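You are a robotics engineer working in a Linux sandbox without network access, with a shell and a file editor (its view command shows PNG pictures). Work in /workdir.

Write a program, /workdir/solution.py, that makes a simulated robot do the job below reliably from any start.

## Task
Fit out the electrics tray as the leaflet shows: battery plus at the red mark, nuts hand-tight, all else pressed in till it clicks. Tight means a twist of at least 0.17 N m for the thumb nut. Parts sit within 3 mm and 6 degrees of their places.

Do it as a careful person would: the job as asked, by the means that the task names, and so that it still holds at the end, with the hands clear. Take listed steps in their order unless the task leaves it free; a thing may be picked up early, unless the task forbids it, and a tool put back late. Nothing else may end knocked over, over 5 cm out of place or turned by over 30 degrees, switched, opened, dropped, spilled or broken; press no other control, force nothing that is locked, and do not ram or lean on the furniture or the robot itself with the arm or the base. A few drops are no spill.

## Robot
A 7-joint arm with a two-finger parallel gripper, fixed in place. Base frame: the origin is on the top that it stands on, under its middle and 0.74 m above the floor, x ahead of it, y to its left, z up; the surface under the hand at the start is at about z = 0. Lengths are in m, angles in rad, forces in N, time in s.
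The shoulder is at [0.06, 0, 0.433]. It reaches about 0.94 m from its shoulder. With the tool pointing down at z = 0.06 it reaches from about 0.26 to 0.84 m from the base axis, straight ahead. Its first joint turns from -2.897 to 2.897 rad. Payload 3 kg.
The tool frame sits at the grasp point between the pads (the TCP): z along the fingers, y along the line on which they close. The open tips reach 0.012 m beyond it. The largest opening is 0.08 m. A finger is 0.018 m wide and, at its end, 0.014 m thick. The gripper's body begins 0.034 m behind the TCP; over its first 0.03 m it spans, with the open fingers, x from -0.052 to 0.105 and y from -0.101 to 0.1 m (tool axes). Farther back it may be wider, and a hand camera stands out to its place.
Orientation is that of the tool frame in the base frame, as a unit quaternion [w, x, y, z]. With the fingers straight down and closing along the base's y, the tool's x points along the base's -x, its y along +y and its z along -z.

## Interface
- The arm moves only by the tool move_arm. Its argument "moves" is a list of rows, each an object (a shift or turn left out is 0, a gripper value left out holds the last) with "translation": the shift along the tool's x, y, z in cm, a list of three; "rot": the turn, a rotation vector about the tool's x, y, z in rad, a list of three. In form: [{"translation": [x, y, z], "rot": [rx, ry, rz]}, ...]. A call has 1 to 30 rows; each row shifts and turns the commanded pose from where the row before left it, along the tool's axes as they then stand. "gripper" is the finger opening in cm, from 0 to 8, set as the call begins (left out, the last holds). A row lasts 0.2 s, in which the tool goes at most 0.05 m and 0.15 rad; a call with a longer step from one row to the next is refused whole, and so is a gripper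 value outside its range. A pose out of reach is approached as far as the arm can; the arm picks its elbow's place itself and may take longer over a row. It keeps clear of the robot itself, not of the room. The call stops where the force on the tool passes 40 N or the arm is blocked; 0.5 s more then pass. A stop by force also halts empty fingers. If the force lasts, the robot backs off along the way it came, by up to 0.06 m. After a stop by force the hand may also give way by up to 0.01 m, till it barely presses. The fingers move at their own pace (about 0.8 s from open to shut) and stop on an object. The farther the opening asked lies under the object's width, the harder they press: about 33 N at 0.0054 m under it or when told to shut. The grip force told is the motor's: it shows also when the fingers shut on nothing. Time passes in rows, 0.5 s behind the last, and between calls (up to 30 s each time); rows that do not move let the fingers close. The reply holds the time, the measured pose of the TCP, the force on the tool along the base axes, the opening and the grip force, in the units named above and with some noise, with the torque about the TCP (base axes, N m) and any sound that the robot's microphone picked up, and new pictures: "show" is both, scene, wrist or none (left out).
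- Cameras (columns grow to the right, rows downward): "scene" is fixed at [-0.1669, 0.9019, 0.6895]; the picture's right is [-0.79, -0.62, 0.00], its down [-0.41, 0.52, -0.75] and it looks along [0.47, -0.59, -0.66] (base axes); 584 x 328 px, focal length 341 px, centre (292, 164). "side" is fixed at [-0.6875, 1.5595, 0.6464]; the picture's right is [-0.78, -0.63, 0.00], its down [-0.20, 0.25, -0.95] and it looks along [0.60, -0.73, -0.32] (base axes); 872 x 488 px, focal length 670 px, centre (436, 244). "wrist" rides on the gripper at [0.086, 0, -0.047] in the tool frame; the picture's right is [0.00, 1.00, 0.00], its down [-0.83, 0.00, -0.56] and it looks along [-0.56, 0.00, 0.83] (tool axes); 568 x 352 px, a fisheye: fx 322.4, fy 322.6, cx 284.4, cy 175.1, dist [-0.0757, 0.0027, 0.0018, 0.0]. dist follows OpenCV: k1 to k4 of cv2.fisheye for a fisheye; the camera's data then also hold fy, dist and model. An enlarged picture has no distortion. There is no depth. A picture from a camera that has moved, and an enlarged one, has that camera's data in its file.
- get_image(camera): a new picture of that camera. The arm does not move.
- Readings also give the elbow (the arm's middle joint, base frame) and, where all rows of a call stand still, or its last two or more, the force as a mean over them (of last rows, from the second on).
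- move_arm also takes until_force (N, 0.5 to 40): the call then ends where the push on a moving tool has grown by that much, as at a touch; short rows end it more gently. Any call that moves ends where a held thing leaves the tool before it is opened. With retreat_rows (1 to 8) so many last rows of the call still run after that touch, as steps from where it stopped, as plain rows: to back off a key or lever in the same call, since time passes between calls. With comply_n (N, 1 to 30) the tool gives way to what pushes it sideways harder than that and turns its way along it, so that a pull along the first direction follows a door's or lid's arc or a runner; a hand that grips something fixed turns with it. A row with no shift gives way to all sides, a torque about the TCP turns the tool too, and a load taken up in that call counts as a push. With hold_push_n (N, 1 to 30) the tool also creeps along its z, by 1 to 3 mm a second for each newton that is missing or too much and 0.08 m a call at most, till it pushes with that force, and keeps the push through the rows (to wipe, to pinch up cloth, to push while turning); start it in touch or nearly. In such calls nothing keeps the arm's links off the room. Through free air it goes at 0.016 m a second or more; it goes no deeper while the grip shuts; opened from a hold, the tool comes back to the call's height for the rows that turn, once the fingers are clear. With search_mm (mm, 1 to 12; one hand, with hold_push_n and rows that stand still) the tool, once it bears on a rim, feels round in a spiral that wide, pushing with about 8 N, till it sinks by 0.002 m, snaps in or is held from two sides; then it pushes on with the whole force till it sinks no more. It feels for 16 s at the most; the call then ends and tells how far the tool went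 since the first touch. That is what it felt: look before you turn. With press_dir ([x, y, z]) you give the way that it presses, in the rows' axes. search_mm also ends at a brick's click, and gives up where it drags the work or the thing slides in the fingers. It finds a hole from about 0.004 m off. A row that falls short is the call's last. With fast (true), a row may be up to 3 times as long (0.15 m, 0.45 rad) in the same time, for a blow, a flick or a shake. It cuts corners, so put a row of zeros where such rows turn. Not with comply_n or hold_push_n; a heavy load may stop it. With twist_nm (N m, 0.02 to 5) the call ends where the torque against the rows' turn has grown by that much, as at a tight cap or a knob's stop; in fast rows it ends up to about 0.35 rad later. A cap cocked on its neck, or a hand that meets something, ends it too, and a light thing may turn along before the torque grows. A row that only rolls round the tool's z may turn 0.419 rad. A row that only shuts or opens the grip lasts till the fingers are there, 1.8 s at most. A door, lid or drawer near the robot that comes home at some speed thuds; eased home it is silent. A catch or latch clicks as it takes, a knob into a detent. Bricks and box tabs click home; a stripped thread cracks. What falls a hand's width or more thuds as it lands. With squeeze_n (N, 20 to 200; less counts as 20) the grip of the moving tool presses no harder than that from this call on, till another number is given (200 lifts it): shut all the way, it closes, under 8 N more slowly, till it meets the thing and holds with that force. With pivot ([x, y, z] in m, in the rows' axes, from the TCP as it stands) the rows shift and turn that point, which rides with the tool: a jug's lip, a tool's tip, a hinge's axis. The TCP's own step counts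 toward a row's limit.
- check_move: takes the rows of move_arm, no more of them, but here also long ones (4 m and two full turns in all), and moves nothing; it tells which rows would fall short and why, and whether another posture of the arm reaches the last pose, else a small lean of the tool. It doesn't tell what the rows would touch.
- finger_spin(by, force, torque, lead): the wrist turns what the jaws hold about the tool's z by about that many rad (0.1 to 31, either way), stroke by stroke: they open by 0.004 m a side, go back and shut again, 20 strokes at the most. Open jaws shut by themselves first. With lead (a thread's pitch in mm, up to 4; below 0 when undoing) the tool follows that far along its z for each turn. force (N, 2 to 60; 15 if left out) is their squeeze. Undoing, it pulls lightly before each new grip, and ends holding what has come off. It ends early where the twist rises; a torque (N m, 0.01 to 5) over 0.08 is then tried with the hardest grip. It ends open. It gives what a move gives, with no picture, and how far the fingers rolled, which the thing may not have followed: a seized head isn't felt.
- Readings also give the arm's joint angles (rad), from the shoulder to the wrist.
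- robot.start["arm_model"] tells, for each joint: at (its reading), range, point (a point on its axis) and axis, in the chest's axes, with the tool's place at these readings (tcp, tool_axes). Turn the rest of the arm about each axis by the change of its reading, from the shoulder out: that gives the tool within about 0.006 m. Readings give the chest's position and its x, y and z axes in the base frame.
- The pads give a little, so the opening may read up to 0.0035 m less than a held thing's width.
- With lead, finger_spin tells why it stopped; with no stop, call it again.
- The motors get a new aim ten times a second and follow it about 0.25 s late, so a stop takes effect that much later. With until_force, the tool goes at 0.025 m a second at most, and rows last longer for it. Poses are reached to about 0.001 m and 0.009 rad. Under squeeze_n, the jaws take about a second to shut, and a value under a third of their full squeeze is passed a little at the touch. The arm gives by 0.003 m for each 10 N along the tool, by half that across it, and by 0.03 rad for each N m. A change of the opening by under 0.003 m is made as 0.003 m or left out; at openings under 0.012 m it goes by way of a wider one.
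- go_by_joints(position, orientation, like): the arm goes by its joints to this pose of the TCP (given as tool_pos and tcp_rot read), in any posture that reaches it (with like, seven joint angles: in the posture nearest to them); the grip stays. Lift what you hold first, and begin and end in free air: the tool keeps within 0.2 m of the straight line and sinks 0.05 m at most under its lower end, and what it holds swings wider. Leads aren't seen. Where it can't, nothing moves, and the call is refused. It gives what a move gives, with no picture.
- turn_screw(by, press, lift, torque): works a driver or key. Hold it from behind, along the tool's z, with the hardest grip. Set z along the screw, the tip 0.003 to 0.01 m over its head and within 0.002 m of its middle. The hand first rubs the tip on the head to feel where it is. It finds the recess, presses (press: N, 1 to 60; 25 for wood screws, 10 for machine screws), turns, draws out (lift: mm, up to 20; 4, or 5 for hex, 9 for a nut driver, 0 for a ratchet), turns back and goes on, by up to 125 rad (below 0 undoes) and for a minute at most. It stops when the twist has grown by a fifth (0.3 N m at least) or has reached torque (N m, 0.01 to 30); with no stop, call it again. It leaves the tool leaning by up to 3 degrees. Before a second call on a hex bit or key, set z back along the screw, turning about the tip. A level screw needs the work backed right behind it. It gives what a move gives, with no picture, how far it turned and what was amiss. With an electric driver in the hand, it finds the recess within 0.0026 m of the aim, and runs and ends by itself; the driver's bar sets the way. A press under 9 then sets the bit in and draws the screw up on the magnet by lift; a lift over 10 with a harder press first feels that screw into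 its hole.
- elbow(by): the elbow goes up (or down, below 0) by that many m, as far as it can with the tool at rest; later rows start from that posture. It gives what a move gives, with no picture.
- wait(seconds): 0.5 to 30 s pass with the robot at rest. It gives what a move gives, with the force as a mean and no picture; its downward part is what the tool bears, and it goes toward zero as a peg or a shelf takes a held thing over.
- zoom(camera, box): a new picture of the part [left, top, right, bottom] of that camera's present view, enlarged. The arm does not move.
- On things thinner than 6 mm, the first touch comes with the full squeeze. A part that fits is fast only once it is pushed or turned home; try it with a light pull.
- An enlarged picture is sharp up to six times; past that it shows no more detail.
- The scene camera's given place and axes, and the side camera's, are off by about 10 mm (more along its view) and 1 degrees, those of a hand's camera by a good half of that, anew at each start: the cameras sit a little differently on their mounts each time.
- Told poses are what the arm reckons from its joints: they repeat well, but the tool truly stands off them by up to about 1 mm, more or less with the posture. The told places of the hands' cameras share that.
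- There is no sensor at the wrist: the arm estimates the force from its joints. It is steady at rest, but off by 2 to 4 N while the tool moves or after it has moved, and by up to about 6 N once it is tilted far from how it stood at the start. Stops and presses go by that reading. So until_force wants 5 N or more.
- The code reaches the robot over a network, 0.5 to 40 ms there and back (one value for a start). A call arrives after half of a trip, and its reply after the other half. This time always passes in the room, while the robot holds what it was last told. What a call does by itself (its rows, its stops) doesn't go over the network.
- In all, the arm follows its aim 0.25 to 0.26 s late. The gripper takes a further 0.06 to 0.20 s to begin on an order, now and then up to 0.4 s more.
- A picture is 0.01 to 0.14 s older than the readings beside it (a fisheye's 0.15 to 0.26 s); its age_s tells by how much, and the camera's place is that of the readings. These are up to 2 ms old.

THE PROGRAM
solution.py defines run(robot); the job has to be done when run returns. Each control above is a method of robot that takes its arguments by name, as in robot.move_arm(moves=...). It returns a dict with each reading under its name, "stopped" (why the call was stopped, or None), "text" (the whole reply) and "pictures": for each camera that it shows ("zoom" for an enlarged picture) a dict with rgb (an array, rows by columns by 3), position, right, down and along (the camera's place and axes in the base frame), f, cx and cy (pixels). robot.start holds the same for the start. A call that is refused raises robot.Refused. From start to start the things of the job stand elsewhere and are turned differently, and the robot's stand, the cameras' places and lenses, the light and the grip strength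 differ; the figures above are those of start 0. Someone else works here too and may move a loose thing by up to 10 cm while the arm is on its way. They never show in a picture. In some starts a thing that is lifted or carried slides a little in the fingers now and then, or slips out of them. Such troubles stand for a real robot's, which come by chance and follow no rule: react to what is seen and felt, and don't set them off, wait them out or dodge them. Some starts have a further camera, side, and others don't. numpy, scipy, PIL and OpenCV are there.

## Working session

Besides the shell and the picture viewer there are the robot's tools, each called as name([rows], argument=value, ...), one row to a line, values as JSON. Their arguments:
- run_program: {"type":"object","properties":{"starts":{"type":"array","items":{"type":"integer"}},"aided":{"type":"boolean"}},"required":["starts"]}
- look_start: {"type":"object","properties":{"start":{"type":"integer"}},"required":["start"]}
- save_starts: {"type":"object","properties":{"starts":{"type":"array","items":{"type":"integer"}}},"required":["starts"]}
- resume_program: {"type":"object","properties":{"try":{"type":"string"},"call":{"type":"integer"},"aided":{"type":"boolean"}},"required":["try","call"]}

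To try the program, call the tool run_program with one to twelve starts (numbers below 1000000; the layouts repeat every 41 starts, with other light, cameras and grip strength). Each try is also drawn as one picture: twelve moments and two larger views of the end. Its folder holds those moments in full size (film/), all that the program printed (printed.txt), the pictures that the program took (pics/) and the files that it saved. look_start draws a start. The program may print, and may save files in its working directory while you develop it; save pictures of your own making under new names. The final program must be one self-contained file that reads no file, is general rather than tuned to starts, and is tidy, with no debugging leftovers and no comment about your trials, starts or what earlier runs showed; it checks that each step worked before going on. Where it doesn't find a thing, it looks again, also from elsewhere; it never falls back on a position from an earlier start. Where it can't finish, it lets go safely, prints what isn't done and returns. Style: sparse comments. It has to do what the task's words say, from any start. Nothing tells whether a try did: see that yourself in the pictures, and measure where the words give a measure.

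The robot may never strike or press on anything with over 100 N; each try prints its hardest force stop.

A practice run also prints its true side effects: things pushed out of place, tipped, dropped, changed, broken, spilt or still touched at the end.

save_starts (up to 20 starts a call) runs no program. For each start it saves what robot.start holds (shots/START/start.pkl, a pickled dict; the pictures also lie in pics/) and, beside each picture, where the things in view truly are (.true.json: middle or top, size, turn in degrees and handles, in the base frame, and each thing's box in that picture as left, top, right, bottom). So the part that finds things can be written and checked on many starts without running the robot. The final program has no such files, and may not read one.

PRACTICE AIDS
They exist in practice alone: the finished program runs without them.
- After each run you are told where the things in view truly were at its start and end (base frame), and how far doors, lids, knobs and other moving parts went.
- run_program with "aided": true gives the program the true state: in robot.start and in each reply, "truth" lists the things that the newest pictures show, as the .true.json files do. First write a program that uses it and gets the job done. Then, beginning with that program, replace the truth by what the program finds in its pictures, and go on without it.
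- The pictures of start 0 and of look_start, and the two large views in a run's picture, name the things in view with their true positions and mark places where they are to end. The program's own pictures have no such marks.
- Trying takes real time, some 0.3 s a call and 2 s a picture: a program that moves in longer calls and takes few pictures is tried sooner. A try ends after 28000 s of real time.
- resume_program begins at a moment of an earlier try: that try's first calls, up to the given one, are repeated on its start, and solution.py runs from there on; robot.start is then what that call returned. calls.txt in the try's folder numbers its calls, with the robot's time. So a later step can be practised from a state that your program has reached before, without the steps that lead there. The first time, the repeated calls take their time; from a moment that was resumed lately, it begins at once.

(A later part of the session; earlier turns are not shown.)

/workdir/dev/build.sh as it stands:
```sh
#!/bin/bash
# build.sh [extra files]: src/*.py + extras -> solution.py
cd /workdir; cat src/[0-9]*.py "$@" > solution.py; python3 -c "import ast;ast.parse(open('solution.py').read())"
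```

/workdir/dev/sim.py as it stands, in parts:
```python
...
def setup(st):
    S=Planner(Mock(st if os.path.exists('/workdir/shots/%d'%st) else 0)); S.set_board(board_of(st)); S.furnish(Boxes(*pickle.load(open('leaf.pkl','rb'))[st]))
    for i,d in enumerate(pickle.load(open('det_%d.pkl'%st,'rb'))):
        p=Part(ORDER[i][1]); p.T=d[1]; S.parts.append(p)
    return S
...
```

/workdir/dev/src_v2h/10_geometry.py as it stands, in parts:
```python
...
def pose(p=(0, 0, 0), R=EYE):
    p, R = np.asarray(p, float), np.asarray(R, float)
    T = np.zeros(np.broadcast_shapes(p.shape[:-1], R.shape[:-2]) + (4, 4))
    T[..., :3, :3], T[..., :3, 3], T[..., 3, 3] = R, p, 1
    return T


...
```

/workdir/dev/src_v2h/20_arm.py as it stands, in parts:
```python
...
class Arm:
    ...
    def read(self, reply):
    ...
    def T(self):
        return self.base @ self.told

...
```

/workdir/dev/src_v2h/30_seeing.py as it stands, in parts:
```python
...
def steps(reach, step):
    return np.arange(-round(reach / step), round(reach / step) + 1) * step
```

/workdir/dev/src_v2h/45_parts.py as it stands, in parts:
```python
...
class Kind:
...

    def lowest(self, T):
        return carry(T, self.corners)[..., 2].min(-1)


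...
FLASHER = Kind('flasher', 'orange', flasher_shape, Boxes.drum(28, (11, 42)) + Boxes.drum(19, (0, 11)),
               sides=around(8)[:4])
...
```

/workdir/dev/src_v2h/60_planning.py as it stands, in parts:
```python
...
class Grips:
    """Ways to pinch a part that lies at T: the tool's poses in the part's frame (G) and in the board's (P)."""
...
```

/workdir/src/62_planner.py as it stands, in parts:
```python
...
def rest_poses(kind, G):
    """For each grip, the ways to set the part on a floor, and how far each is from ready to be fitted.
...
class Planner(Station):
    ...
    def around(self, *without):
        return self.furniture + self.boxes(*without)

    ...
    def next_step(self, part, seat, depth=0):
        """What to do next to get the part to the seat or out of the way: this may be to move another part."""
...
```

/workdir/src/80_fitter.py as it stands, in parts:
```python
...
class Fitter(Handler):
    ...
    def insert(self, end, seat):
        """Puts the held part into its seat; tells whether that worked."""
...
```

```bash
cd /workdir; sed -n 1,105p src/60_planning.py; sed -n 127,145p src/60_planning.py; sed -n 1,40p dev/sim.py; grep -n "def sweep" -A28 src/30_seeing.py
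```

```text
# ---------------------------------------------------------------- choosing grips

STEP = 3.0
HOVER = 30.0
FLOOR = Boxes.block(2000, 2000, (-40, 0))


def pinches(kind, T, skewed):
    """Lines to close the fingers on: the line, the normal of the faces that it meets, and the skew between them."""
    R = T[:3, :3]
    normals = list(R.T)
    if kind.round:
        level = unit(np.cross(R[:, 2], UP)) if abs(R[2, 2]) < 0.999 else R[:, 0]
        normals = [R[:, 2]] + [spin(R[:, 2] * a) @ level for a in around(24)[:12]]
    if not skewed:
        return [(n, n, 0.0) for n in normals if abs(n[2]) < 0.4]
    lines = []
    for n in normals[:2] if kind in FUSES.values() or kind.round and abs(R[2, 2]) < 0.8 else normals:
        for turn, roll in grid(steps(0.6, 0.2), steps(0.22, 0.11)):
            line = (rot(2, np.arctan2(n[1], n[0]) + turn) @ rot(1, roll))[:, 0]
            skew = angle_between(line, n)
            swing = norm(np.cross(kind.corners - kind.centre, unit(np.cross(line, n)) @ R)).max()
            if 0.05 < skew < np.clip(14 / swing, 0.25, 0.8) and not (turn and kind.round and abs(R[2, 2]) > 0.8):
                lines.append((line, n, skew))
    return lines


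class Grips:
    """Ways to pinch a part that lies at T: the tool's poses in the part's frame (G) and in the board's (P)."""
    PAD = grid(np.arange(-8.5, 9), [0], np.arange(-8.5, TIP))

    def __init__(self, kind, T, obstacles, skewed):
        tilts = steps(0.7, 0.35) if skewed else steps(1.05, 0.0875 if kind.radius < 18 and not kind.round else 0.131)
        found = [self.on_line(kind, T, tilts, *pinch) for pinch in pinches(kind, T, skewed)]
        if skewed and kind in FUSES.values() and T[2, 2] < -0.5 and abs(T[2, 1]) < 0.4:
            found.append(self.on_line(BLADES, T, steps(0.7, 0.175), T[:3, 1], T[:3, 1], 0.06))
        found = [item for item in found if item] or [(np.zeros((0, 4, 4)), [], [], [])]
        self.G, self.width, self.cost, self.flush = (np.concatenate(column) for column in zip(*found))
        self.P, self.obstacles = T @ self.G, obstacles
        self.room, self.ways = np.full(len(self.G), np.nan), np.tile(UP, (len(self.G), 1))
        pinned = clearance(kind.boxes, shifted(T, np.outer((0, 6, 14, 24), UP)), obstacles).min(1)
        self.cost += 3 * (pinned[1:].min() < min(pinned[0], 0) - 1.5)

    def access(self, index):
        """The cost of getting the fingers into these grips, from above or else along their length."""
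        new = np.unique(index[np.isnan(self.room[index])])
        self.room[new] = passage(self.P[new], self.width[new], UP, self.obstacles)
        new = new[(self.room[new] > 1.5) & (self.P[new, 2, 2] > -0.95)]
        along = passage(self.P[new], self.width[new], -self.P[new, :3, 2], self.obstacles) + 0.7
        new, along = new[along < self.room[new]], along[along < self.room[new]]
        self.room[new], self.ways[new] = along, -self.P[new, :3, 2]
        return self.room[index]

    def on_line(self, kind, T, tilts, line, normal, skew):
        reach = kind.span(line @ T[:3, :3]) + line @ T[:3, 3]
        width = np.ptp(reach)
        if width > 68:
            return None
        middle = kind.middle(T)
        middle = middle + line * (reach.mean() - middle @ line)
        endwise = abs(normal @ T[:3, 2]) > 0.9
        first = T[:3, 0] if endwise else T[:3, 2]
        plane = np.array([first, np.cross(normal, first)])
        half = abs(plane @ T[:3, :3]) @ kind.core
        if endwise:
            half = np.minimum(half, np.maximum(abs(kind.corners[kind.corners[:, 2] < 0.1, :2]).max(0), 2.3))
        if kind.round:
            half = 0.8 * half if endwise else np.array([kind.core[2], 3])
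        down = unit(line * line[2] - UP)
        side = np.cross(line, down)
        wide, tall = half @ abs(plane @ side), half @ abs(plane[:, 2])
        low, top = kind.lowest(T), middle[2] + tall
        levels = np.linspace(max(low + 0.7, top - 24), top - 2.2, int(np.clip(2 * tall, 3, 9)))
        farthest = wide - 9 if skew and wide > 20 else np.inf
        offsets = np.unique(np.r_[np.linspace(-1, 1, 7 if skew else 11) * (wide + 7), 0].clip(-farthest, farthest))
        tilt, offset, level = grid(tilts, offsets, levels).T
        z = np.outer(np.cos(tilt), down) + np.outer(np.sin(tilt), side)
        R = np.stack([np.cross(line, z), np.broadcast_to(line, z.shape), z], -1)
        drop = abs(R[:, 2]) @ (9, width / 2 + 15, TIP)
        p = np.outer(offset, side) + np.outer((level + drop - middle[2]) / down[2], down)
        pad = ((plane @ R) @ self.PAD.T + (p @ plane.T)[..., None]).astype(np.float32)
        touch = (abs(pad) < half[:, None]).all(1)
        area = touch.sum(1)
        lever = norm((pad * touch[:, None]).sum(2) / np.maximum(area, 1)[:, None] @ plane * (1, 1, 0.2))
        ample = min(2.4 * half.prod(), 260)
        cost = (0.45 * np.maximum(ample / np.maximum(area, 1), 1) + lever * (0.25 if kind is BATTERY else 0.04)
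                + 0.5 * tilt ** 2 + 3 * abs(line[2]) + endwise * (2 if kind in FUSES.values() else 0.7)
                + (1.5 + 4 * skew) * (skew > 0) + 0.15 * np.maximum(low + 1.8 - level, 0))
        G = inv(T) @ pose(middle + p, R)
        keep = area > max((0.16 if skew else 0.08) * ample, 7)
        if kind is BAR and width > 40:
            keep = (area > 14) & (clearance(fingers(width + 1, width + 12), G, kind.boxes).min(1) > 0.45) & (not skew)
        if kind is BLADES:
            keep &= carry(inv(G), FUSE_BOXES.corners()[:8])[..., 2].min(1) > TIP - 0.5
        G = G[keep]
        G = np.r_[G, G @ pose(R=rot(2, PI))]
        return G, np.full(len(G), round(width, 1)), np.tile(cost[keep], 2), np.full(len(G), not skew)


def tightness(gap):
    return np.where(gap > -0.8, 3 / np.clip(gap + 1, 0.2, 6) - 0.5, np.inf)


def cheapest(costs, extras, limit=np.inf, budget=6000):
    """The index with the least cost once the extra costs, which are slow to reckon, are added; and that cost."""
    order = np.argsort(costs)[:budget]
    best = None
    for first in range(0, len(order), 300):
        index = order[first:first + 300]
        total = costs[index]
        for extra in extras[:-1]:
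            index, total = index[total < limit], total[total < limit]
            total = total + extra(index) if len(index) else total
        for k in np.argsort(total):
            if total[k] >= limit:
                break
            cost = total[k] + extras[-1](index[k])
            if cost < limit:
                best, limit = index[k], cost
        if costs[order[first]] >= limit:
            break
    return best, limit if best is not None else np.inf
# planner-only simulation on detected poses
from det import *
def deg(P): return '%+d'%round(np.degrees(np.arccos(np.clip(-P[2,2],-1,1)))*np.sign(P[2,0]+1e-9))
def setup(st):
    S=Planner(Mock(st if os.path.exists('/workdir/shots/%d'%st) else 0)); S.set_board(board_of(st)); S.furnish(Boxes(*pickle.load(open('leaf.pkl','rb'))[st]))
    for i,d in enumerate(pickle.load(open('det_%d.pkl'%st,'rb'))):
        p=Part(ORDER[i][1]); p.T=d[1]; S.parts.append(p)
    return S
def simulate(st,only=None):
    S=setup(st); out=[]; t00=time.time(); n=0
    for k,seat in enumerate(sum(leaflet(),[])):
        cands=[p for p in S.parts if p.kind is seat.kind and not p.seat and p.T is not None]
        if not cands: continue
        part=cands[0]; log=[]; t0=time.time()
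        for step in range(7 if only is None or k in only else 0):
            S.slots={}
            plan=S.next_step(part,seat)
            if plan.cost==np.inf: log.append('STUCK'); break
            p=plan.part; nm='' if p is part else '[%s]'%p.kind.name[:7]; n+=1
            if plan.path is not None: d=plan.path[-1]@inv(plan.path[0]); log.append('%sdrag%s:%.1f'%(nm,(p.kind.middle(d@p.T)-p.kind.middle(p.T))[:2].round(),plan.cost)); p.T=d@p.T; continue
            if plan.push is not None: p.T=shifted(p.T,plan.push-unit(plan.push)*2.5); log.append('%spush%s:%.1f'%(nm,plan.push[:2].round(),plan.cost)); continue
            f='f' if p.kind in FUSES.values() and plan.width<9 else ''
            if plan.goal is seat: log.append('%s%s>%s:%.1f'%(f,deg(plan.P),deg(plan.end@plan.G),plan.cost)); break
            p.moves+=1; p.G=plan.G
            if plan.goal:
                log.append('%s%s>%s^%.0f@S%d:%.1f'%(f,deg(plan.P),deg(plan.end@plan.G),plan.end[2,3]-plan.goal.T[2,3],plan.goal.T[0,3],plan.cost)); p.T=plan.goal.T; continue
            T0=p.T; p.T=None
            try: T=S.free_spot(p,plan.end,plan.width,p.kind.middle(T0),seat if p is part else None)
            except Trouble: log.append('NOSPOT'); break
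            p.T=T; log.append('%s%s%s%s>%s@%d,%d%s:%.1f'%(nm,f,'' if plan.flush else '~',deg(plan.P),deg(T@plan.G),*p.kind.middle(T)[:2],'U' if T[2,2]>.9 else 'L',plan.cost))
        part.T=seat.T; part.seat=seat
        if log: out.append('%s %s%s'%(seat.kind.name[:6].strip(),' '.join(log),' (%.0fs)'%(time.time()-t0) if time.time()-t0>8 else ''))
    print(st,'%.0fs'%(time.time()-t00),n,' | '.join(out),flush=True)
if __name__=='__main__':
    only=None if sys.argv[1]=='all' else list(map(int,sys.argv[1].split(',')))
    for st in sys.argv[2:]: simulate(int(st),only)
296:    def sweep(self, shape, poses, shifts, slack):
297-        """The evidence for every pose at every shift."""
298-        if len(poses) > 120:
299-            return np.concatenate([self.sweep(shape, half, shifts, slack) for half in np.array_split(poses, 2)])
300-        maps = self.evidence(slack)
301-        _, rows, columns = maps.shape
302-        M = inv(self.view.T) @ poses
303-        shown, rim = shape.seen_from(inv(M)[:, :3, 3])
304-        p, n, weight = self.outline(shape, M, slice(None), rim)
305-        toned = shape.toned > 0
306-        layer = np.round(np.arctan2(n[..., 1], n[..., 0]) * self.BINS / PI).astype(int) % (2 * self.BINS)
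307-        layer = np.where(shape.kind == shape.FACE, 4 * self.BINS + toned, layer + 2 * self.BINS * (rim & toned))
308-        owner = np.nonzero(shown)[0]
309-        x, y, z = np.ascontiguousarray(p[shown].T, np.float32)
310-        layer, weight = (layer[shown] * rows * columns).astype(np.int32), weight[shown] / 100
311-        scores = np.zeros((len(poses), len(shifts)), np.float32)
312-        for j, (dx, dy, dz) in enumerate((shifts @ self.view.T[:3, :3]).astype(np.float32)):
313-            k = np.float32(self.f) / np.maximum(z + dz, 1)
314-            u = np.clip((x + dx) * k + np.float32(self.c[0] + 0.5), 0, columns - 1).astype(np.int32)
315-            v = np.clip((y + dy) * k + np.float32(self.c[1] + 0.5), 0, rows - 1).astype(np.int32)
316-            scores[:, j] = np.bincount(owner, maps.take(layer + v * columns + u) * weight, len(poses))
317-        return scores
318-
319-
320-def align(shape, patches, place, spread, reaches, x=None):
321-    """Adjusts the numbers x, each expected within its spread, till the shape's edges meet the pictures'.
322-
323-    place(x) gives the shape's pose in each patch's camera frame."""
324-    spread = np.array(spread, float)
```

```bash
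cd /workdir; sed -n 78,112p src/45_parts.py; cd dev; export OMP_NUM_THREADS=1 OPENBLAS_NUM_THREADS=1; cat > /tmp/m.py <<'EOF'
import sys; sys.path.insert(0,'/workdir/dev')
from sim import *
import tracemalloc
S=setup(0); p=[p for p in S.parts if p.kind is FLASHER][0]; p.T=pose((440,180,0)); seat=S.steps[2][2]
tracemalloc.start(); t=time.time()
g=Grips(FLASHER,p.T,S.around(p),False); print(len(g.G),tracemalloc.get_traced_memory()[1]>>20); tracemalloc.reset_peak()
rest_poses(FLASHER,g.G); print(tracemalloc.get_traced_memory()[1]>>20); tracemalloc.reset_peak()
print(S.next_step(p,seat).cost,tracemalloc.get_traced_memory()[1]>>20,time.time()-t)
EOF
python3 /tmp/m.py
```

```text
        self.core = boxes.h[0]
        self.round = len(boxes.h) >= 4
        if self.round:
            self.core = self.core[[0, 0, 2]]
            rings = boxes.T[::4, 2, 3, None] + np.outer(boxes.h[::4, 2], (-1, 1))
            self.corners = np.concatenate([rot(2, around(24))[:, :, 0] * r + UP * z
                                           for r, zs in zip(boxes.h[::4, 0], rings) for z in zs])
        self.top = self.centre[2] + self.core[2]
        self.flip = pose(2 * self.centre, rot(0, PI))
        self.radius = norm(self.corners - self.centre).max()
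        self.slack = np.clip(self.radius / 8, 2, 4)
        girth = 0.8 * np.sort(boxes.h[0])[1]
        self.shape = build(Shape(np.clip(self.radius / 9, 2, 4), girth))
        self.rough = build(Shape(np.clip(self.radius / 3.2, 4, 12), girth))
        self.rests = np.array([EYE, rot(0, PI)] + [rot(0, PI / 2) @ rot(2, side) for side in sides])
        turns = around(4 * int(1.2 * self.radius / self.slack + 1))
        self.rolls = turns[:len(turns) // fold if fold else 1]
        self.resting = np.concatenate([rot(2, self.rolls if i < 2 else turns) @ R for i, R in enumerate(self.rests)])
        self.heights = -self.lowest(self.placed(self.resting, np.zeros(3)))

    def leaning(self):
        rolls = around(24)[:24 // self.fold if self.fold else 1]
        return (sphere_points(150)[:, None] @ rot(2, rolls)).reshape(-1, 3, 3)

    def placed(self, R, middle):
        return pose(middle - R @ self.centre, R)

    def middle(self, T):
        return carry(T, [self.centre])[..., 0, :]

    def span(self, line):
        """The part's ends along a line in its frame; the bar is spanned lengthwise at its block."""
        reach = self.corners[:8 if self is BAR and abs(line[0]) > 0.9 else None] @ line
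        return np.array([reach.min(), reach.max()])

32232 23
1336
0.48791268809700666 1346 3.1334824562072754
```

```bash
cd /workdir; sed -n 112,120p src/45_parts.py; cd dev; cat > e.py <<'EOF'
from ed import *
import re
s=open('/workdir/src/45_parts.py').read()
i=s.index('    def lowest'); j=s.index('\n\n',i)
print(s[i:j])
s=s[:i]+'''    def lowest(self, T):
        return functools.reduce(np.minimum, (T[..., 2, :3] @ corner for corner in self.corners)) + T[..., 2, 3]'''+s[j:]
open('/workdir/src/45_parts.py','w').write(s)
EOF
python3 e.py; export OMP_NUM_THREADS=1 OPENBLAS_NUM_THREADS=1; python3 /tmp/m.py; grep -n "lowest" ../src/*.py | cut -c1-170
```

```text
    def lowest(self, T):
        return carry(T, self.corners)[..., 2].min(-1)


FUSE_BOXES = Boxes.block(5, 19, (7, 19)) + Boxes.block(1, 15, (0, 7))
FUSES = {amps: Kind('%d A fuse' % amps, colour, fuse_shape, FUSE_BOXES)
         for amps, colour in ((5, 'orange'), (10, 'red'), (15, 'blue'), (20, 'yellow'), (30, 'green'))}
BLADES = Kind('blades', 'grey', fuse_shape, Boxes.block(4.6, 14.7, (0, 7)))
    def lowest(self, T):
        return carry(T, self.corners)[..., 2].min(-1)
32232 23
103
0.48791268809700666 113 1.6842155456542969
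../src/10_geometry.py:144:    """The lowest and the highest coordinates of boxes."""
../src/45_parts.py:96:        self.heights = -self.lowest(self.placed(self.resting, np.zeros(3)))
../src/45_parts.py:113:    def lowest(self, T):
../src/47_search.py:58:    low, level = kind.lowest(flat), ground_level(kind.middle(flat), patches[0].blockers)
../src/60_planning.py:74:        low, top = kind.lowest(T), middle[2] + tall
../src/62_planner.py:145:    T = shifted(T, -kind.middle(T) * (1, 1, 0) - kind.lowest(T)[..., None] * UP)
../src/70_lookout.py:20:            return shifted(poses, np.outer(foot - kind.lowest(poses), UP))
../src/80_fitter.py:220:            P = shifted(P, UP * (part.kind.lowest(T) - part.kind.lowest(P @ inv(part.G))))
```

```bash
cd /workdir; cat dev/seg.py; dev/build.sh dev/seg.py dev/spy.py; python3 -m pyflakes solution.py 2>/dev/null | head; python3 -c "import ast;ast.parse(open('solution.py').read())"
```

```text
LIMIT=5400
def HOOK(S,log): pass
```

run_program(starts=[197,242,243,244,245,246,247,248,249,250])

```text
start 197: the program ran to its end; ended at 2141 s after 1359 calls; force stops 0; side effects: none; picture: runs/058_start197/film.png
truly, at the start (base frame, m): scooter battery middle [0.395, 0.645, 0.056], turned -90.0 degrees; hold-down bar middle [0.218, 0.553, 0.015], turned 3.0 degrees; five amp fuse middle [0.21, 0.188, 0.012], turned 129.0 degrees; ten amp fuse middle [0.304, 0.079, 0.012], turned 13.0 degrees; fifteen amp fuse middle [0.314, 0.159, 0.012], turned 98.0 degrees; ten amp fuse middle [0.488, 0.063, 0.003], turned -9.0 degrees; twenty amp fuse middle [0.345, 0.155, 0.012], turned 9.0 degrees; thirty amp fuse middle [0.296, 0.212, 0.012], turned -80.0 degrees; thumb nut middle [0.229, 0.738, 0.017],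 turned 25.0 degrees; thumb nut middle [0.328, 0.617, 0.017], turned -116.0 degrees; terminal cap middle [0.276, 0.799, 0.008], turned -76.0 degrees; terminal cap middle [0.264, 0.613, 0.017], turned -121.0 degrees; square relay middle [0.441, 0.261, 0.03], turned 179.0 degrees; square relay middle [0.333, 0.005, 0.018], turned 31.0 degrees; ignition unit middle [0.461, 0.206, 0.027], turned -97.0 degrees; finned regulator middle [0.4, 0.08, 0.028], turned -90.0 degrees
truly, at the end (base frame, m): scooter battery middle [0.344, 0.426, 0.072], turned -90.0 degrees; hold-down bar middle [0.353, 0.425, 0.116], turned 90.0 degrees; five amp fuse middle [0.238, 0.488, 0.034], turned -89.0 degrees; ten amp fuse middle [0.237, 0.428, 0.034], turned -89.0 degrees; fifteen amp fuse middle [0.237, 0.448, 0.034], turned -90.0 degrees; ten amp fuse middle [0.237, 0.468, 0.034], turned 90.0 degrees; twenty amp fuse middle [0.237, 0.408, 0.034], turned -90.0 degrees; thirty amp fuse middle [0.237, 0.388, 0.034], turned -89.0 degrees; thumb nut middle [0.352, 0.355, 0.121], turned -12.0 degrees; thumb nut middle [0.352, 0.495, 0.121], turned -41.0 degrees; terminal cap middle [0.334, 0.465, 0.119], turned -88.0 degrees; terminal cap middle [0.334, 0.385, 0.119], turned -11.0 degrees; square relay middle [0.289, 0.48, 0.044], turned -90.0 degrees; square relay middle [0.289, 0.415, 0.044], turned 90.0 degrees; ignition unit middle [0.343, 0.285, 0.052], turned -90.0 degrees; finned regulator middle [0.245, 0.285, 0.044], turned -90.0 degrees
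Setback: the arm was stopped on its way
Setback: the 10 A fuse slipped from the fingers
Setback: the fingers met something beside the 15 A fuse
Setback: the relay slipped from the fingers
Setback: the red cap slipped from the fingers
The tray is fitted out.
robot 2141 s, real 3415 s, cpu 181 s, calls 1359, rss 310

start 242: the program ran to its end; ended at 3163 s after 1974 calls; force stops 9, the hardest at 48 N; side effects: none; picture: runs/058_start242/film.png
truly, at the start (base frame, m): scooter battery middle [0.395, 0.645, 0.056], turned -90.0 degrees; hold-down bar middle [0.325, 0.645, 0.022], turned -90.0 degrees; five amp fuse middle [0.199, 0.211, 0.012], turned -11.0 degrees; ten amp fuse middle [0.418, 0.126, 0.012], turned -75.0 degrees; fifteen amp fuse middle [0.416, 0.146, 0.012], turned -80.0 degrees; ten amp fuse middle [0.409, 0.089, 0.02], turned 136.0 degrees; twenty amp fuse middle [0.373, 0.098, 0.012], turned 142.0 degrees; thirty amp fuse middle [0.307, 0.144, 0.012], turned 10.0 degrees; thumb nut middle [0.27, 0.69, 0.017], turned -90.0 degrees; thumb nut middle [0.28, 0.619, 0.017], turned -157.0 degrees; terminal cap middle [0.143, 0.718, 0.008], turned -72.0 degrees; terminal cap middle [0.181, 0.627, 0.017], turned -67.0 degrees; square relay middle [0.371, 0.196, 0.021], turned -13.0 degrees; square relay middle [0.295, 0.079, 0.029], turned 46.0 degrees; ignition unit middle [0.474, 0.406, 0.012], turned -177.0 degrees; finned regulator middle [0.369, 0.141, 0.028], turned -90.0 degrees
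truly, at the end (base frame, m): scooter battery middle [0.34, 0.681, 0.051], turned -83.0 degrees; hold-down bar middle [0.309, 0.68, 0.026], turned -78.0 degrees; five amp fuse middle [0.267, 0.506, 0.04], turned 93.0 degrees; ten amp fuse middle [0.268, 0.486, 0.04], turned 93.0 degrees; fifteen amp fuse middle [0.269, 0.466, 0.04], turned 93.0 degrees; ten amp fuse middle [0.27, 0.446, 0.04], turned 92.0 degrees; twenty amp fuse middle [0.272, 0.426, 0.04], turned 94.0 degrees; thumb nut middle [0.276, 0.724, 0.025], turned -82.0 degrees; thumb nut middle [0.289, 0.653, 0.026], turned -154.0 degrees; terminal cap middle [0.143, 0.718, 0.008], turned -72.0 degrees; terminal cap middle [0.197, 0.652, 0.017], turned -61.0 degrees; square relay middle [0.318, 0.5, 0.054], turned -87.0 degrees; square relay middle [0.146, 0.479, 0.019], turned 67.0 degrees; ignition unit middle [0.491, 0.399, 0.011], turned -178.0 degrees; finned regulator middle [0.432, 0.19, 0.046], turned -83.0 degrees; round flasher middle [0.502, -0.227, 0.014], turned 97.0 degrees
Setback: the fingers missed the 10 A fuse
Setback: the arm was stopped on its way
Setback: there is no way to take hold of the flasher
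robot 3163 s, real 5402 s, cpu 355 s, calls 1972, rss 329

start 243: the program ran to its end; ended at 2153 s after 1585 calls; force stops 1, the hardest at 40 N; side effects: none; picture: runs/058_start243/film.png
truly, at the start (base frame, m): scooter battery middle [0.395, 0.445, 0.056], turned -90.0 degrees; hold-down bar middle [0.325, 0.445, 0.022], turned -90.0 degrees; five amp fuse middle [0.296, -0.048, 0.012], turned -62.0 degrees; ten amp fuse middle [0.373, -0.179, 0.012], turned -90.0 degrees; fifteen amp fuse middle [0.325, -0.206, 0.003], turned -123.0 degrees; ten amp fuse middle [0.275, -0.062, 0.018], turned -90.0 degrees; twenty amp fuse middle [0.138, 0.266, 0.003], turned 119.0 degrees; thirty amp fuse middle [0.304, 0.004, 0.012], turned 166.0 degrees; thumb nut middle [0.254, 0.534, 0.017], turned 53.0 degrees; thumb nut middle [0.284, 0.424, 0.017], turned -153.0 degrees; terminal cap middle [0.205, 0.585, 0.008], turned 27.0 degrees; terminal cap middle [0.224, 0.349, 0.017], turned 172.0 degrees; square relay middle [0.408, -0.026, 0.028], turned -97.0 degrees; square relay middle [0.273, -0.191, 0.018], turned -49.0 degrees; ignition unit middle [0.475, 0.119, 0.012], turned 80.0 degrees; finned regulator middle [0.412, -0.207, 0.02], turned 165.0 degrees
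truly, at the end (base frame, m): scooter battery middle [0.213, 0.644, 0.058], turned -68.0 degrees; hold-down bar middle [0.193, 0.625, 0.033], turned -70.0 degrees; fifteen amp fuse middle [0.205, 0.415, 0.044], turned -73.0 degrees; ten amp fuse middle [0.211, 0.396, 0.044], turned 108.0 degrees; twenty amp fuse middle [0.217, 0.377, 0.044], turned -72.0 degrees; thirty amp fuse middle [0.223, 0.358, 0.044], turned -73.0 degrees; thumb nut middle [0.133, 0.694, 0.031], turned 79.0 degrees; thumb nut middle [0.184, 0.596, 0.031], turned -124.0 degrees; terminal cap middle [0.147, 0.687, 0.007], turned -20.0 degrees; terminal cap middle [0.162, 0.511, 0.026], turned -173.0 degrees; square relay middle [0.244, 0.461, 0.059], turned -73.0 degrees; square relay middle [0.264, 0.399, 0.058], turned 107.0 degrees; ignition unit middle [0.511, 0.157, 0.013], turned -160.0 degrees; finned regulator middle [0.412, -0.207, 0.02], turned 165.0 degrees; round flasher middle [0.51, 0.147, 0.056], turned -12.0 degrees; fuse cover middle [0.208, 0.406, 0.046], turned -72.0 degrees
Setback: the arm was stopped on its way
Setback: the flasher slipped from the fingers
Setback: there is no clear way to a place
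Setback: the flasher was not found
Stopped: a step could not be finished
Not done: flasher, regulator, ignition unit, battery, bar, thumb nut, thumb nut, red cap, black cap, the nuts are not tight
robot 2153 s, real 3765 s, cpu 579 s, calls 1583, rss 450

start 244: the program ran to its end; ended at 2558 s after 1627 calls; force stops 1, the hardest at 40 N; side effects: none; picture: runs/058_start244/film.png
truly, at the start (base frame, m): scooter battery middle [0.395, 0.545, 0.056], turned -90.0 degrees; hold-down bar middle [0.325, 0.545, 0.022], turned -90.0 degrees; five amp fuse middle [0.303, -0.082, 0.012], turned -90.0 degrees; ten amp fuse middle [0.214, 0.112, 0.012], turned -123.0 degrees; fifteen amp fuse middle [0.338, -0.041, 0.012], turned 8.0 degrees; ten amp fuse middle [0.296, 0.021, 0.012], turned 135.0 degrees; twenty amp fuse middle [0.38, 0.043, 0.012], turned 109.0 degrees; thirty amp fuse middle [0.275, -0.024, 0.018], turned -90.0 degrees; thumb nut middle [0.267, 0.578, 0.017], turned 55.0 degrees; thumb nut middle [0.253, 0.517, 0.017], turned 0.0 degrees; terminal cap middle [0.181, 0.604, 0.017], turned 156.0 degrees; terminal cap middle [0.464, 0.509, 0.008], turned -108.0 degrees; square relay middle [0.335, 0.09, 0.028], turned -90.0 degrees; square relay middle [0.335, 0.025, 0.028], turned -90.0 degrees; ignition unit middle [0.422, 0.098, 0.036], turned -60.0 degrees; finned regulator middle [0.4, -0.02, 0.028], turned -90.0 degrees
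truly, at the end (base frame, m): scooter battery middle [0.343, 0.325, 0.072], turned -90.0 degrees; hold-down bar middle [0.352, 0.326, 0.116], turned -90.0 degrees; five amp fuse middle [0.238, 0.388, 0.034], turned 90.0 degrees; ten amp fuse middle [0.238, 0.328, 0.034], turned -89.0 degrees; fifteen amp fuse middle [0.238, 0.348, 0.034], turned 90.0 degrees; ten amp fuse middle [0.238, 0.368, 0.034], turned 89.0 degrees; twenty amp fuse middle [0.238, 0.308, 0.034], turned 88.0 degrees; thirty amp fuse middle [0.238, 0.288, 0.034], turned 91.0 degrees; thumb nut middle [0.353, 0.255, 0.121], turned 33.0 degrees; thumb nut middle [0.353, 0.395, 0.121], turned -164.0 degrees; terminal cap middle [0.334, 0.365, 0.119], turned 125.0 degrees; terminal cap middle [0.334, 0.285, 0.119], turned 79.0 degrees; square relay middle [0.29, 0.38, 0.044], turned 90.0 degrees; square relay middle [0.29, 0.315, 0.044], turned 90.0 degrees; ignition unit middle [0.344, 0.185, 0.052], turned -90.0 degrees; finned regulator middle [0.246, 0.185, 0.044], turned -89.0 degrees
Setback: the fingers met something beside the 10 A fuse
The tray is fitted out.
robot 2558 s, real 3996 s, cpu 245 s, calls 1601, rss 312

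start 245: the program ran to its end; ended at 1955 s after 1225 calls; force stops 0; side effects: none; picture: runs/058_start245/film.png
truly, at the start (base frame, m): scooter battery middle [0.395, 0.445, 0.056], turned -90.0 degrees; hold-down bar middle [0.354, 0.473, 0.016], turned 88.0 degrees; five amp fuse middle [0.272, -0.015, 0.02], turned 29.0 degrees; ten amp fuse middle [0.419, -0.07, 0.012], turned 126.0 degrees; fifteen amp fuse middle [0.298, -0.181, 0.012], turned -89.0 degrees; ten amp fuse middle [0.398, -0.043, 0.02], turned -169.0 degrees; thirty amp fuse middle [0.3, -0.121, 0.012], turned 0.0 degrees; thumb nut middle [0.25, 0.488, 0.017], turned 19.0 degrees; thumb nut middle [0.229, 0.416, 0.017], turned 90.0 degrees; terminal cap middle [0.147, 0.542, 0.008], turned 78.0 degrees; terminal cap middle [0.185, 0.396, 0.017], turned -40.0 degrees; square relay middle [0.462, 0.025, 0.012], turned -177.0 degrees; square relay middle [0.335, -0.075, 0.028], turned -90.0 degrees; ignition unit middle [0.481, -0.04, 0.012], turned -101.0 degrees; finned regulator middle [0.417, -0.15, 0.028], turned -151.0 degrees; round flasher middle [0.335, -0.14, 0.03], turned -90.0 degrees
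truly, at the end (base frame, m): scooter battery middle [0.344, 0.225, 0.072], turned -90.0 degrees; hold-down bar middle [0.353, 0.223, 0.116], turned -90.0 degrees; ten amp fuse middle [0.238, 0.267, 0.034], turned -88.0 degrees; fifteen amp fuse middle [0.238, 0.247, 0.034], turned 90.0 degrees; ten amp fuse middle [0.238, 0.227, 0.034], turned -91.0 degrees; twenty amp fuse middle [0.238, 0.207, 0.034], turned 91.0 degrees; thirty amp fuse middle [0.238, 0.187, 0.034], turned -90.0 degrees; thumb nut middle [0.353, 0.154, 0.121], turned -30.0 degrees; thumb nut middle [0.353, 0.294, 0.121], turned 57.0 degrees; terminal cap middle [0.335, 0.265, 0.119], turned -50.0 degrees; terminal cap middle [0.335, 0.185, 0.119], turned 59.0 degrees; square relay middle [0.29, 0.279, 0.044], turned 90.0 degrees; square relay middle [0.29, 0.214, 0.044], turned -90.0 degrees; ignition unit middle [0.344, 0.084, 0.052], turned -90.0 degrees; finned regulator middle [0.246, 0.084, 0.044], turned 90.0 degrees; round flasher middle [0.29, 0.149, 0.046], turned -9.0 degrees
Setback: the arm was stopped on its way
Setback: the 30 A fuse slipped from the fingers
Setback: the 20 A fuse slipped from the fingers
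Setback: the 15 A fuse slipped from the fingers
Setback: the bar slipped from the fingers
Setback: the red cap slipped from the fingers
The tray is fitted out.
robot 1955 s, real 3052 s, cpu 155 s, calls 1222, rss 303

start 246: the program ran to its end; ended at 1868 s after 1160 calls; force stops 0; side effects: none; picture: runs/058_start246/film.png
truly, at the start (base frame, m): scooter battery middle [0.395, 0.545, 0.056], turned -90.0 degrees; hold-down bar middle [0.32, 0.632, 0.015], turned 176.0 degrees; five amp fuse middle [0.275, 0.007, 0.018], turned -90.0 degrees; ten amp fuse middle [0.252, 0.084, 0.012], turned 150.0 degrees; fifteen amp fuse middle [0.302, -0.088, 0.009], turned -77.0 degrees; ten amp fuse middle [0.363, 0.051, 0.012], turned 62.0 degrees; twenty amp fuse middle [0.478, 0.0, 0.003], turned 18.0 degrees; thirty amp fuse middle [0.295, 0.054, 0.012], turned -68.0 degrees; thumb nut middle [0.247, 0.591, 0.017], turned 100.0 degrees; thumb nut middle [0.27, 0.521, 0.017], turned 170.0 degrees; terminal cap middle [0.145, 0.683, 0.008], turned -162.0 degrees; terminal cap middle [0.277, 0.456, 0.017], turned 107.0 degrees; square relay middle [0.394, 0.098, 0.028], turned 168.0 degrees; square relay middle [0.463, -0.061, 0.012], turned -175.0 degrees; ignition unit middle [0.471, 0.086, 0.02], turned 90.0 degrees; finned regulator middle [0.4, -0.02, 0.028], turned -90.0 degrees
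truly, at the end (base frame, m): scooter battery middle [0.342, 0.325, 0.072], turned -90.0 degrees; hold-down bar middle [0.352, 0.326, 0.116], turned -90.0 degrees; five amp fuse middle [0.237, 0.388, 0.034], turned 89.0 degrees; ten amp fuse middle [0.237, 0.328, 0.034], turned 90.0 degrees; fifteen amp fuse middle [0.237, 0.348, 0.034], turned 89.0 degrees; ten amp fuse middle [0.237, 0.368, 0.034], turned 90.0 degrees; twenty amp fuse middle [0.237, 0.308, 0.034], turned 89.0 degrees; thumb nut middle [0.352, 0.255, 0.121], turned -171.0 degrees; thumb nut middle [0.352, 0.395, 0.121], turned -7.0 degrees; terminal cap middle [0.333, 0.365, 0.119], turned -57.0 degrees; terminal cap middle [0.333, 0.285, 0.119], turned 133.0 degrees; square relay middle [0.289, 0.38, 0.044], turned 89.0 degrees; square relay middle [0.289, 0.315, 0.044], turned -90.0 degrees; ignition unit middle [0.343, 0.185, 0.052], turned -90.0 degrees; finned regulator middle [0.245, 0.185, 0.044], turned -90.0 degrees; round flasher middle [0.289, 0.25, 0.046], turned -25.0 degrees
Setback: there is no way to take hold of the 30 A fuse
The tray is fitted out.
robot 1868 s, real 3081 s, cpu 173 s, calls 1160, rss 299

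start 247: the program ran to its end; ended at 2096 s after 1311 calls; force stops 2, the hardest at 40 N; side effects: none; picture: runs/058_start247/film.png
truly, at the start (base frame, m): scooter battery middle [0.345, 0.645, 0.056], turned -90.0 degrees; hold-down bar middle [0.247, 0.642, 0.015], turned 93.0 degrees; five amp fuse middle [0.243, 0.184, 0.012], turned 170.0 degrees; ten amp fuse middle [0.241, 0.0, 0.003], turned -112.0 degrees; fifteen amp fuse middle [0.361, 0.126, 0.012], turned -49.0 degrees; ten amp fuse middle [0.257, 0.158, 0.012], turned 118.0 degrees; twenty amp fuse middle [0.225, 0.169, 0.018], turned -90.0 degrees; thirty amp fuse middle [0.252, 0.052, 0.012], turned -179.0 degrees; thumb nut middle [0.202, 0.707, 0.017], turned -172.0 degrees; thumb nut middle [0.171, 0.563, 0.017], turned -34.0 degrees; terminal cap middle [0.18, 0.652, 0.017], turned -79.0 degrees; terminal cap middle [0.35, 0.732, 0.017], turned -86.0 degrees; square relay middle [0.361, 0.259, 0.021], turned 26.0 degrees; square relay middle [0.285, 0.125, 0.028], turned -90.0 degrees; ignition unit middle [0.35, 0.175, 0.036], turned -90.0 degrees; finned regulator middle [0.362, -0.015, 0.021], turned 0.0 degrees
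truly, at the end (base frame, m): scooter battery middle [0.293, 0.425, 0.072], turned -90.0 degrees; hold-down bar middle [0.302, 0.424, 0.116], turned -91.0 degrees; five amp fuse middle [0.187, 0.488, 0.034], turned 90.0 degrees; ten amp fuse middle [0.187, 0.468, 0.034], turned 90.0 degrees; fifteen amp fuse middle [0.187, 0.448, 0.034], turned 90.0 degrees; ten amp fuse middle [0.187, 0.428, 0.034], turned 90.0 degrees; twenty amp fuse middle [0.187, 0.408, 0.034], turned -90.0 degrees; thirty amp fuse middle [0.187, 0.388, 0.035], turned -91.0 degrees; thumb nut middle [0.302, 0.355, 0.121], turned 176.0 degrees; thumb nut middle [0.302, 0.495, 0.121], turned -143.0 degrees; terminal cap middle [0.284, 0.465, 0.119], turned -65.0 degrees; terminal cap middle [0.284, 0.385, 0.119], turned -134.0 degrees; square relay middle [0.239, 0.48, 0.044], turned -90.0 degrees; square relay middle [0.239, 0.415, 0.044], turned -90.0 degrees; ignition unit middle [0.293, 0.285, 0.052], turned 90.0 degrees; finned regulator middle [0.195, 0.285, 0.044], turned 90.0 degrees
Setback: the arm found no way to a place
Setback: the arm was stopped on its way
Setback: the battery slipped from the fingers
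The tray is fitted out.
robot 2096 s, real 3304 s, cpu 190 s, calls 1306, rss 312

start 248: the program ran to its end; ended at 2314 s after 1428 calls; force stops 2, the hardest at 40 N; side effects: none; picture: runs/058_start248/film.png
truly, at the start (base frame, m): scooter battery middle [0.735, 0.177, 0.056], turned -135.0 degrees; hold-down bar middle [0.686, 0.226, 0.022], turned -135.0 degrees; five amp fuse middle [0.357, -0.296, 0.003], turned 141.0 degrees; ten amp fuse middle [0.337, -0.101, 0.012], turned -81.0 degrees; fifteen amp fuse middle [0.281, -0.196, 0.012], turned 135.0 degrees; ten amp fuse middle [0.361, -0.162, 0.012], turned 146.0 degrees; twenty amp fuse middle [0.353, -0.075, 0.012], turned -64.0 degrees; thirty amp fuse middle [0.259, -0.165, 0.012], turned 19.0 degrees; thumb nut middle [0.683, 0.325, 0.017], turned 124.0 degrees; thumb nut middle [0.559, 0.233, 0.017], turned 95.0 degrees; terminal cap middle [0.578, 0.373, 0.008], turned 0.0 degrees; terminal cap middle [0.663, 0.258, 0.017], turned -117.0 degrees; square relay middle [0.619, -0.061, 0.012], turned 126.0 degrees; square relay middle [0.325, -0.149, 0.028], turned -135.0 degrees; ignition unit middle [0.407, -0.159, 0.036], turned -135.0 degrees; finned regulator middle [0.339, -0.226, 0.028], turned -135.0 degrees
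truly, at the end (base frame, m): scooter battery middle [0.544, 0.058, 0.072], turned -135.0 degrees; hold-down bar middle [0.55, 0.052, 0.116], turned -135.0 degrees; five amp fuse middle [0.513, 0.177, 0.034], turned -136.0 degrees; ten amp fuse middle [0.471, 0.135, 0.034], turned 44.0 degrees; fifteen amp fuse middle [0.485, 0.149, 0.035], turned 44.0 degrees; ten amp fuse middle [0.499, 0.163, 0.034], turned 45.0 degrees; twenty amp fuse middle [0.456, 0.121, 0.034], turned 45.0 degrees; thirty amp fuse middle [0.442, 0.107, 0.034], turned -135.0 degrees; thumb nut middle [0.5, 0.002, 0.121], turned 93.0 degrees; thumb nut middle [0.599, 0.101, 0.121], turned -16.0 degrees; terminal cap middle [0.565, 0.093, 0.119], turned -76.0 degrees; terminal cap middle [0.509, 0.036, 0.119], turned 169.0 degrees; square relay middle [0.544, 0.135, 0.044], turned 45.0 degrees; square relay middle [0.498, 0.089, 0.044], turned 45.0 degrees; ignition unit middle [0.444, -0.041, 0.052], turned -135.0 degrees; finned regulator middle [0.375, 0.029, 0.044], turned 45.0 degrees
Setback: the fingers missed the 20 A fuse
Setback: the fingers met something beside the 20 A fuse
The tray is fitted out.
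robot 2314 s, real 3574 s, cpu 222 s, calls 1424, rss 312

start 249: the program ran to its end; ended at 2065 s after 1271 calls; force stops 1, the hardest at 40 N; side effects: none; picture: runs/058_start249/film.png
truly, at the start (base frame, m): scooter battery middle [0.395, 0.645, 0.056], turned -90.0 degrees; hold-down bar middle [0.325, 0.645, 0.022], turned -90.0 degrees; five amp fuse middle [0.308, 0.155, 0.012], turned -11.0 degrees; ten amp fuse middle [0.307, 0.126, 0.012], turned -97.0 degrees; fifteen amp fuse middle [0.388, 0.024, 0.012], turned -83.0 degrees; ten amp fuse middle [0.426, 0.125, 0.012], turned 14.0 degrees; twenty amp fuse middle [0.275, 0.169, 0.018], turned -90.0 degrees; thirty amp fuse middle [0.332, 0.159, 0.012], turned 176.0 degrees; thumb nut middle [0.23, 0.694, 0.017], turned 175.0 degrees; thumb nut middle [0.261, 0.571, 0.017], turned -142.0 degrees; terminal cap middle [0.142, 0.66, 0.008], turned 25.0 degrees; terminal cap middle [0.253, 0.616, 0.017], turned 60.0 degrees; square relay middle [0.417, 0.278, 0.021], turned -8.0 degrees; square relay middle [0.372, 0.157, 0.021], turned -6.0 degrees; ignition unit middle [0.482, 0.467, 0.012], turned -11.0 degrees; finned regulator middle [0.4, 0.08, 0.028], turned -90.0 degrees
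truly, at the end (base frame, m): scooter battery middle [0.344, 0.426, 0.072], turned -90.0 degrees; hold-down bar middle [0.353, 0.425, 0.116], turned -90.0 degrees; five amp fuse middle [0.237, 0.488, 0.034], turned -90.0 degrees; ten amp fuse middle [0.237, 0.428, 0.034], turned -90.0 degrees; fifteen amp fuse middle [0.237, 0.448, 0.034], turned -90.0 degrees; ten amp fuse middle [0.237, 0.468, 0.034], turned -91.0 degrees; twenty amp fuse middle [0.237, 0.408, 0.034], turned -90.0 degrees; thirty amp fuse middle [0.237, 0.388, 0.034], turned -89.0 degrees; thumb nut middle [0.352, 0.355, 0.121], turned 11.0 degrees; thumb nut middle [0.352, 0.495, 0.121], turned -84.0 degrees; terminal cap middle [0.334, 0.466, 0.119], turned 9.0 degrees; terminal cap middle [0.334, 0.386, 0.119], turned 66.0 degrees; square relay middle [0.289, 0.48, 0.044], turned -90.0 degrees; square relay middle [0.29, 0.415, 0.044], turned -90.0 degrees; ignition unit middle [0.343, 0.285, 0.052], turned 90.0 degrees; finned regulator middle [0.245, 0.285, 0.044], turned -90.0 degrees
Setback: the fingers missed the 5 A fuse
Setback: the fingers met something beside the 30 A fuse
Setback: the arm was stopped on its way
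Setback: the 30 A fuse slipped from the fingers
Setback: the 10 A fuse slipped from the fingers
The tray is fitted out.
robot 2065 s, real 3290 s, cpu 168 s, calls 1269, rss 313

start 250: the program ran to its end; ended at 2262 s after 1465 calls; force stops 1, the hardest at 40 N; side effects: none; picture: runs/058_start250/film.png
truly, at the start (base frame, m): scooter battery middle [0.345, 0.645, 0.056], turned -90.0 degrees; hold-down bar middle [0.275, 0.645, 0.022], turned -90.0 degrees; five amp fuse middle [0.249, 0.087, 0.012], turned 108.0 degrees; ten amp fuse middle [0.252, 0.156, 0.012], turned -165.0 degrees; fifteen amp fuse middle [0.342, 0.123, 0.012], turned -34.0 degrees; ten amp fuse middle [0.251, 0.208, 0.012], turned -144.0 degrees; twenty amp fuse middle [0.161, 0.217, 0.012], turned 102.0 degrees; thirty amp fuse middle [0.239, 0.02, 0.012], turned -105.0 degrees; thumb nut middle [0.186, 0.701, 0.017], turned -30.0 degrees; thumb nut middle [0.229, 0.566, 0.017], turned 19.0 degrees; terminal cap middle [0.227, 0.654, 0.017], turned -166.0 degrees; terminal cap middle [0.168, 0.629, 0.017], turned 160.0 degrees; square relay middle [0.43, 0.301, 0.012], turned 130.0 degrees; square relay middle [0.285, 0.125, 0.028], turned -90.0 degrees; ignition unit middle [0.428, 0.365, 0.012], turned 85.0 degrees; finned regulator middle [0.35, 0.08, 0.028], turned -90.0 degrees
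truly, at the end (base frame, m): scooter battery middle [0.293, 0.425, 0.072], turned -90.0 degrees; hold-down bar middle [0.303, 0.425, 0.116], turned -90.0 degrees; five amp fuse middle [0.187, 0.488, 0.034], turned 90.0 degrees; ten amp fuse middle [0.187, 0.468, 0.034], turned 90.0 degrees; fifteen amp fuse middle [0.187, 0.448, 0.034], turned 91.0 degrees; ten amp fuse middle [0.187, 0.428, 0.034], turned 90.0 degrees; twenty amp fuse middle [0.187, 0.408, 0.034], turned 90.0 degrees; thirty amp fuse middle [0.187, 0.388, 0.034], turned -91.0 degrees; thumb nut middle [0.302, 0.355, 0.121], turned -156.0 degrees; thumb nut middle [0.302, 0.495, 0.121], turned -105.0 degrees; terminal cap middle [0.284, 0.465, 0.119], turned 78.0 degrees; terminal cap middle [0.284, 0.385, 0.119], turned -84.0 degrees; square relay middle [0.239, 0.48, 0.044], turned -90.0 degrees; square relay middle [0.239, 0.415, 0.044], turned -89.0 degrees; ignition unit middle [0.293, 0.285, 0.052], turned 90.0 degrees; finned regulator middle [0.195, 0.285, 0.044], turned -90.0 degrees
The tray is fitted out.
robot 2262 s, real 3519 s, cpu 152 s, calls 1439, rss 307
```

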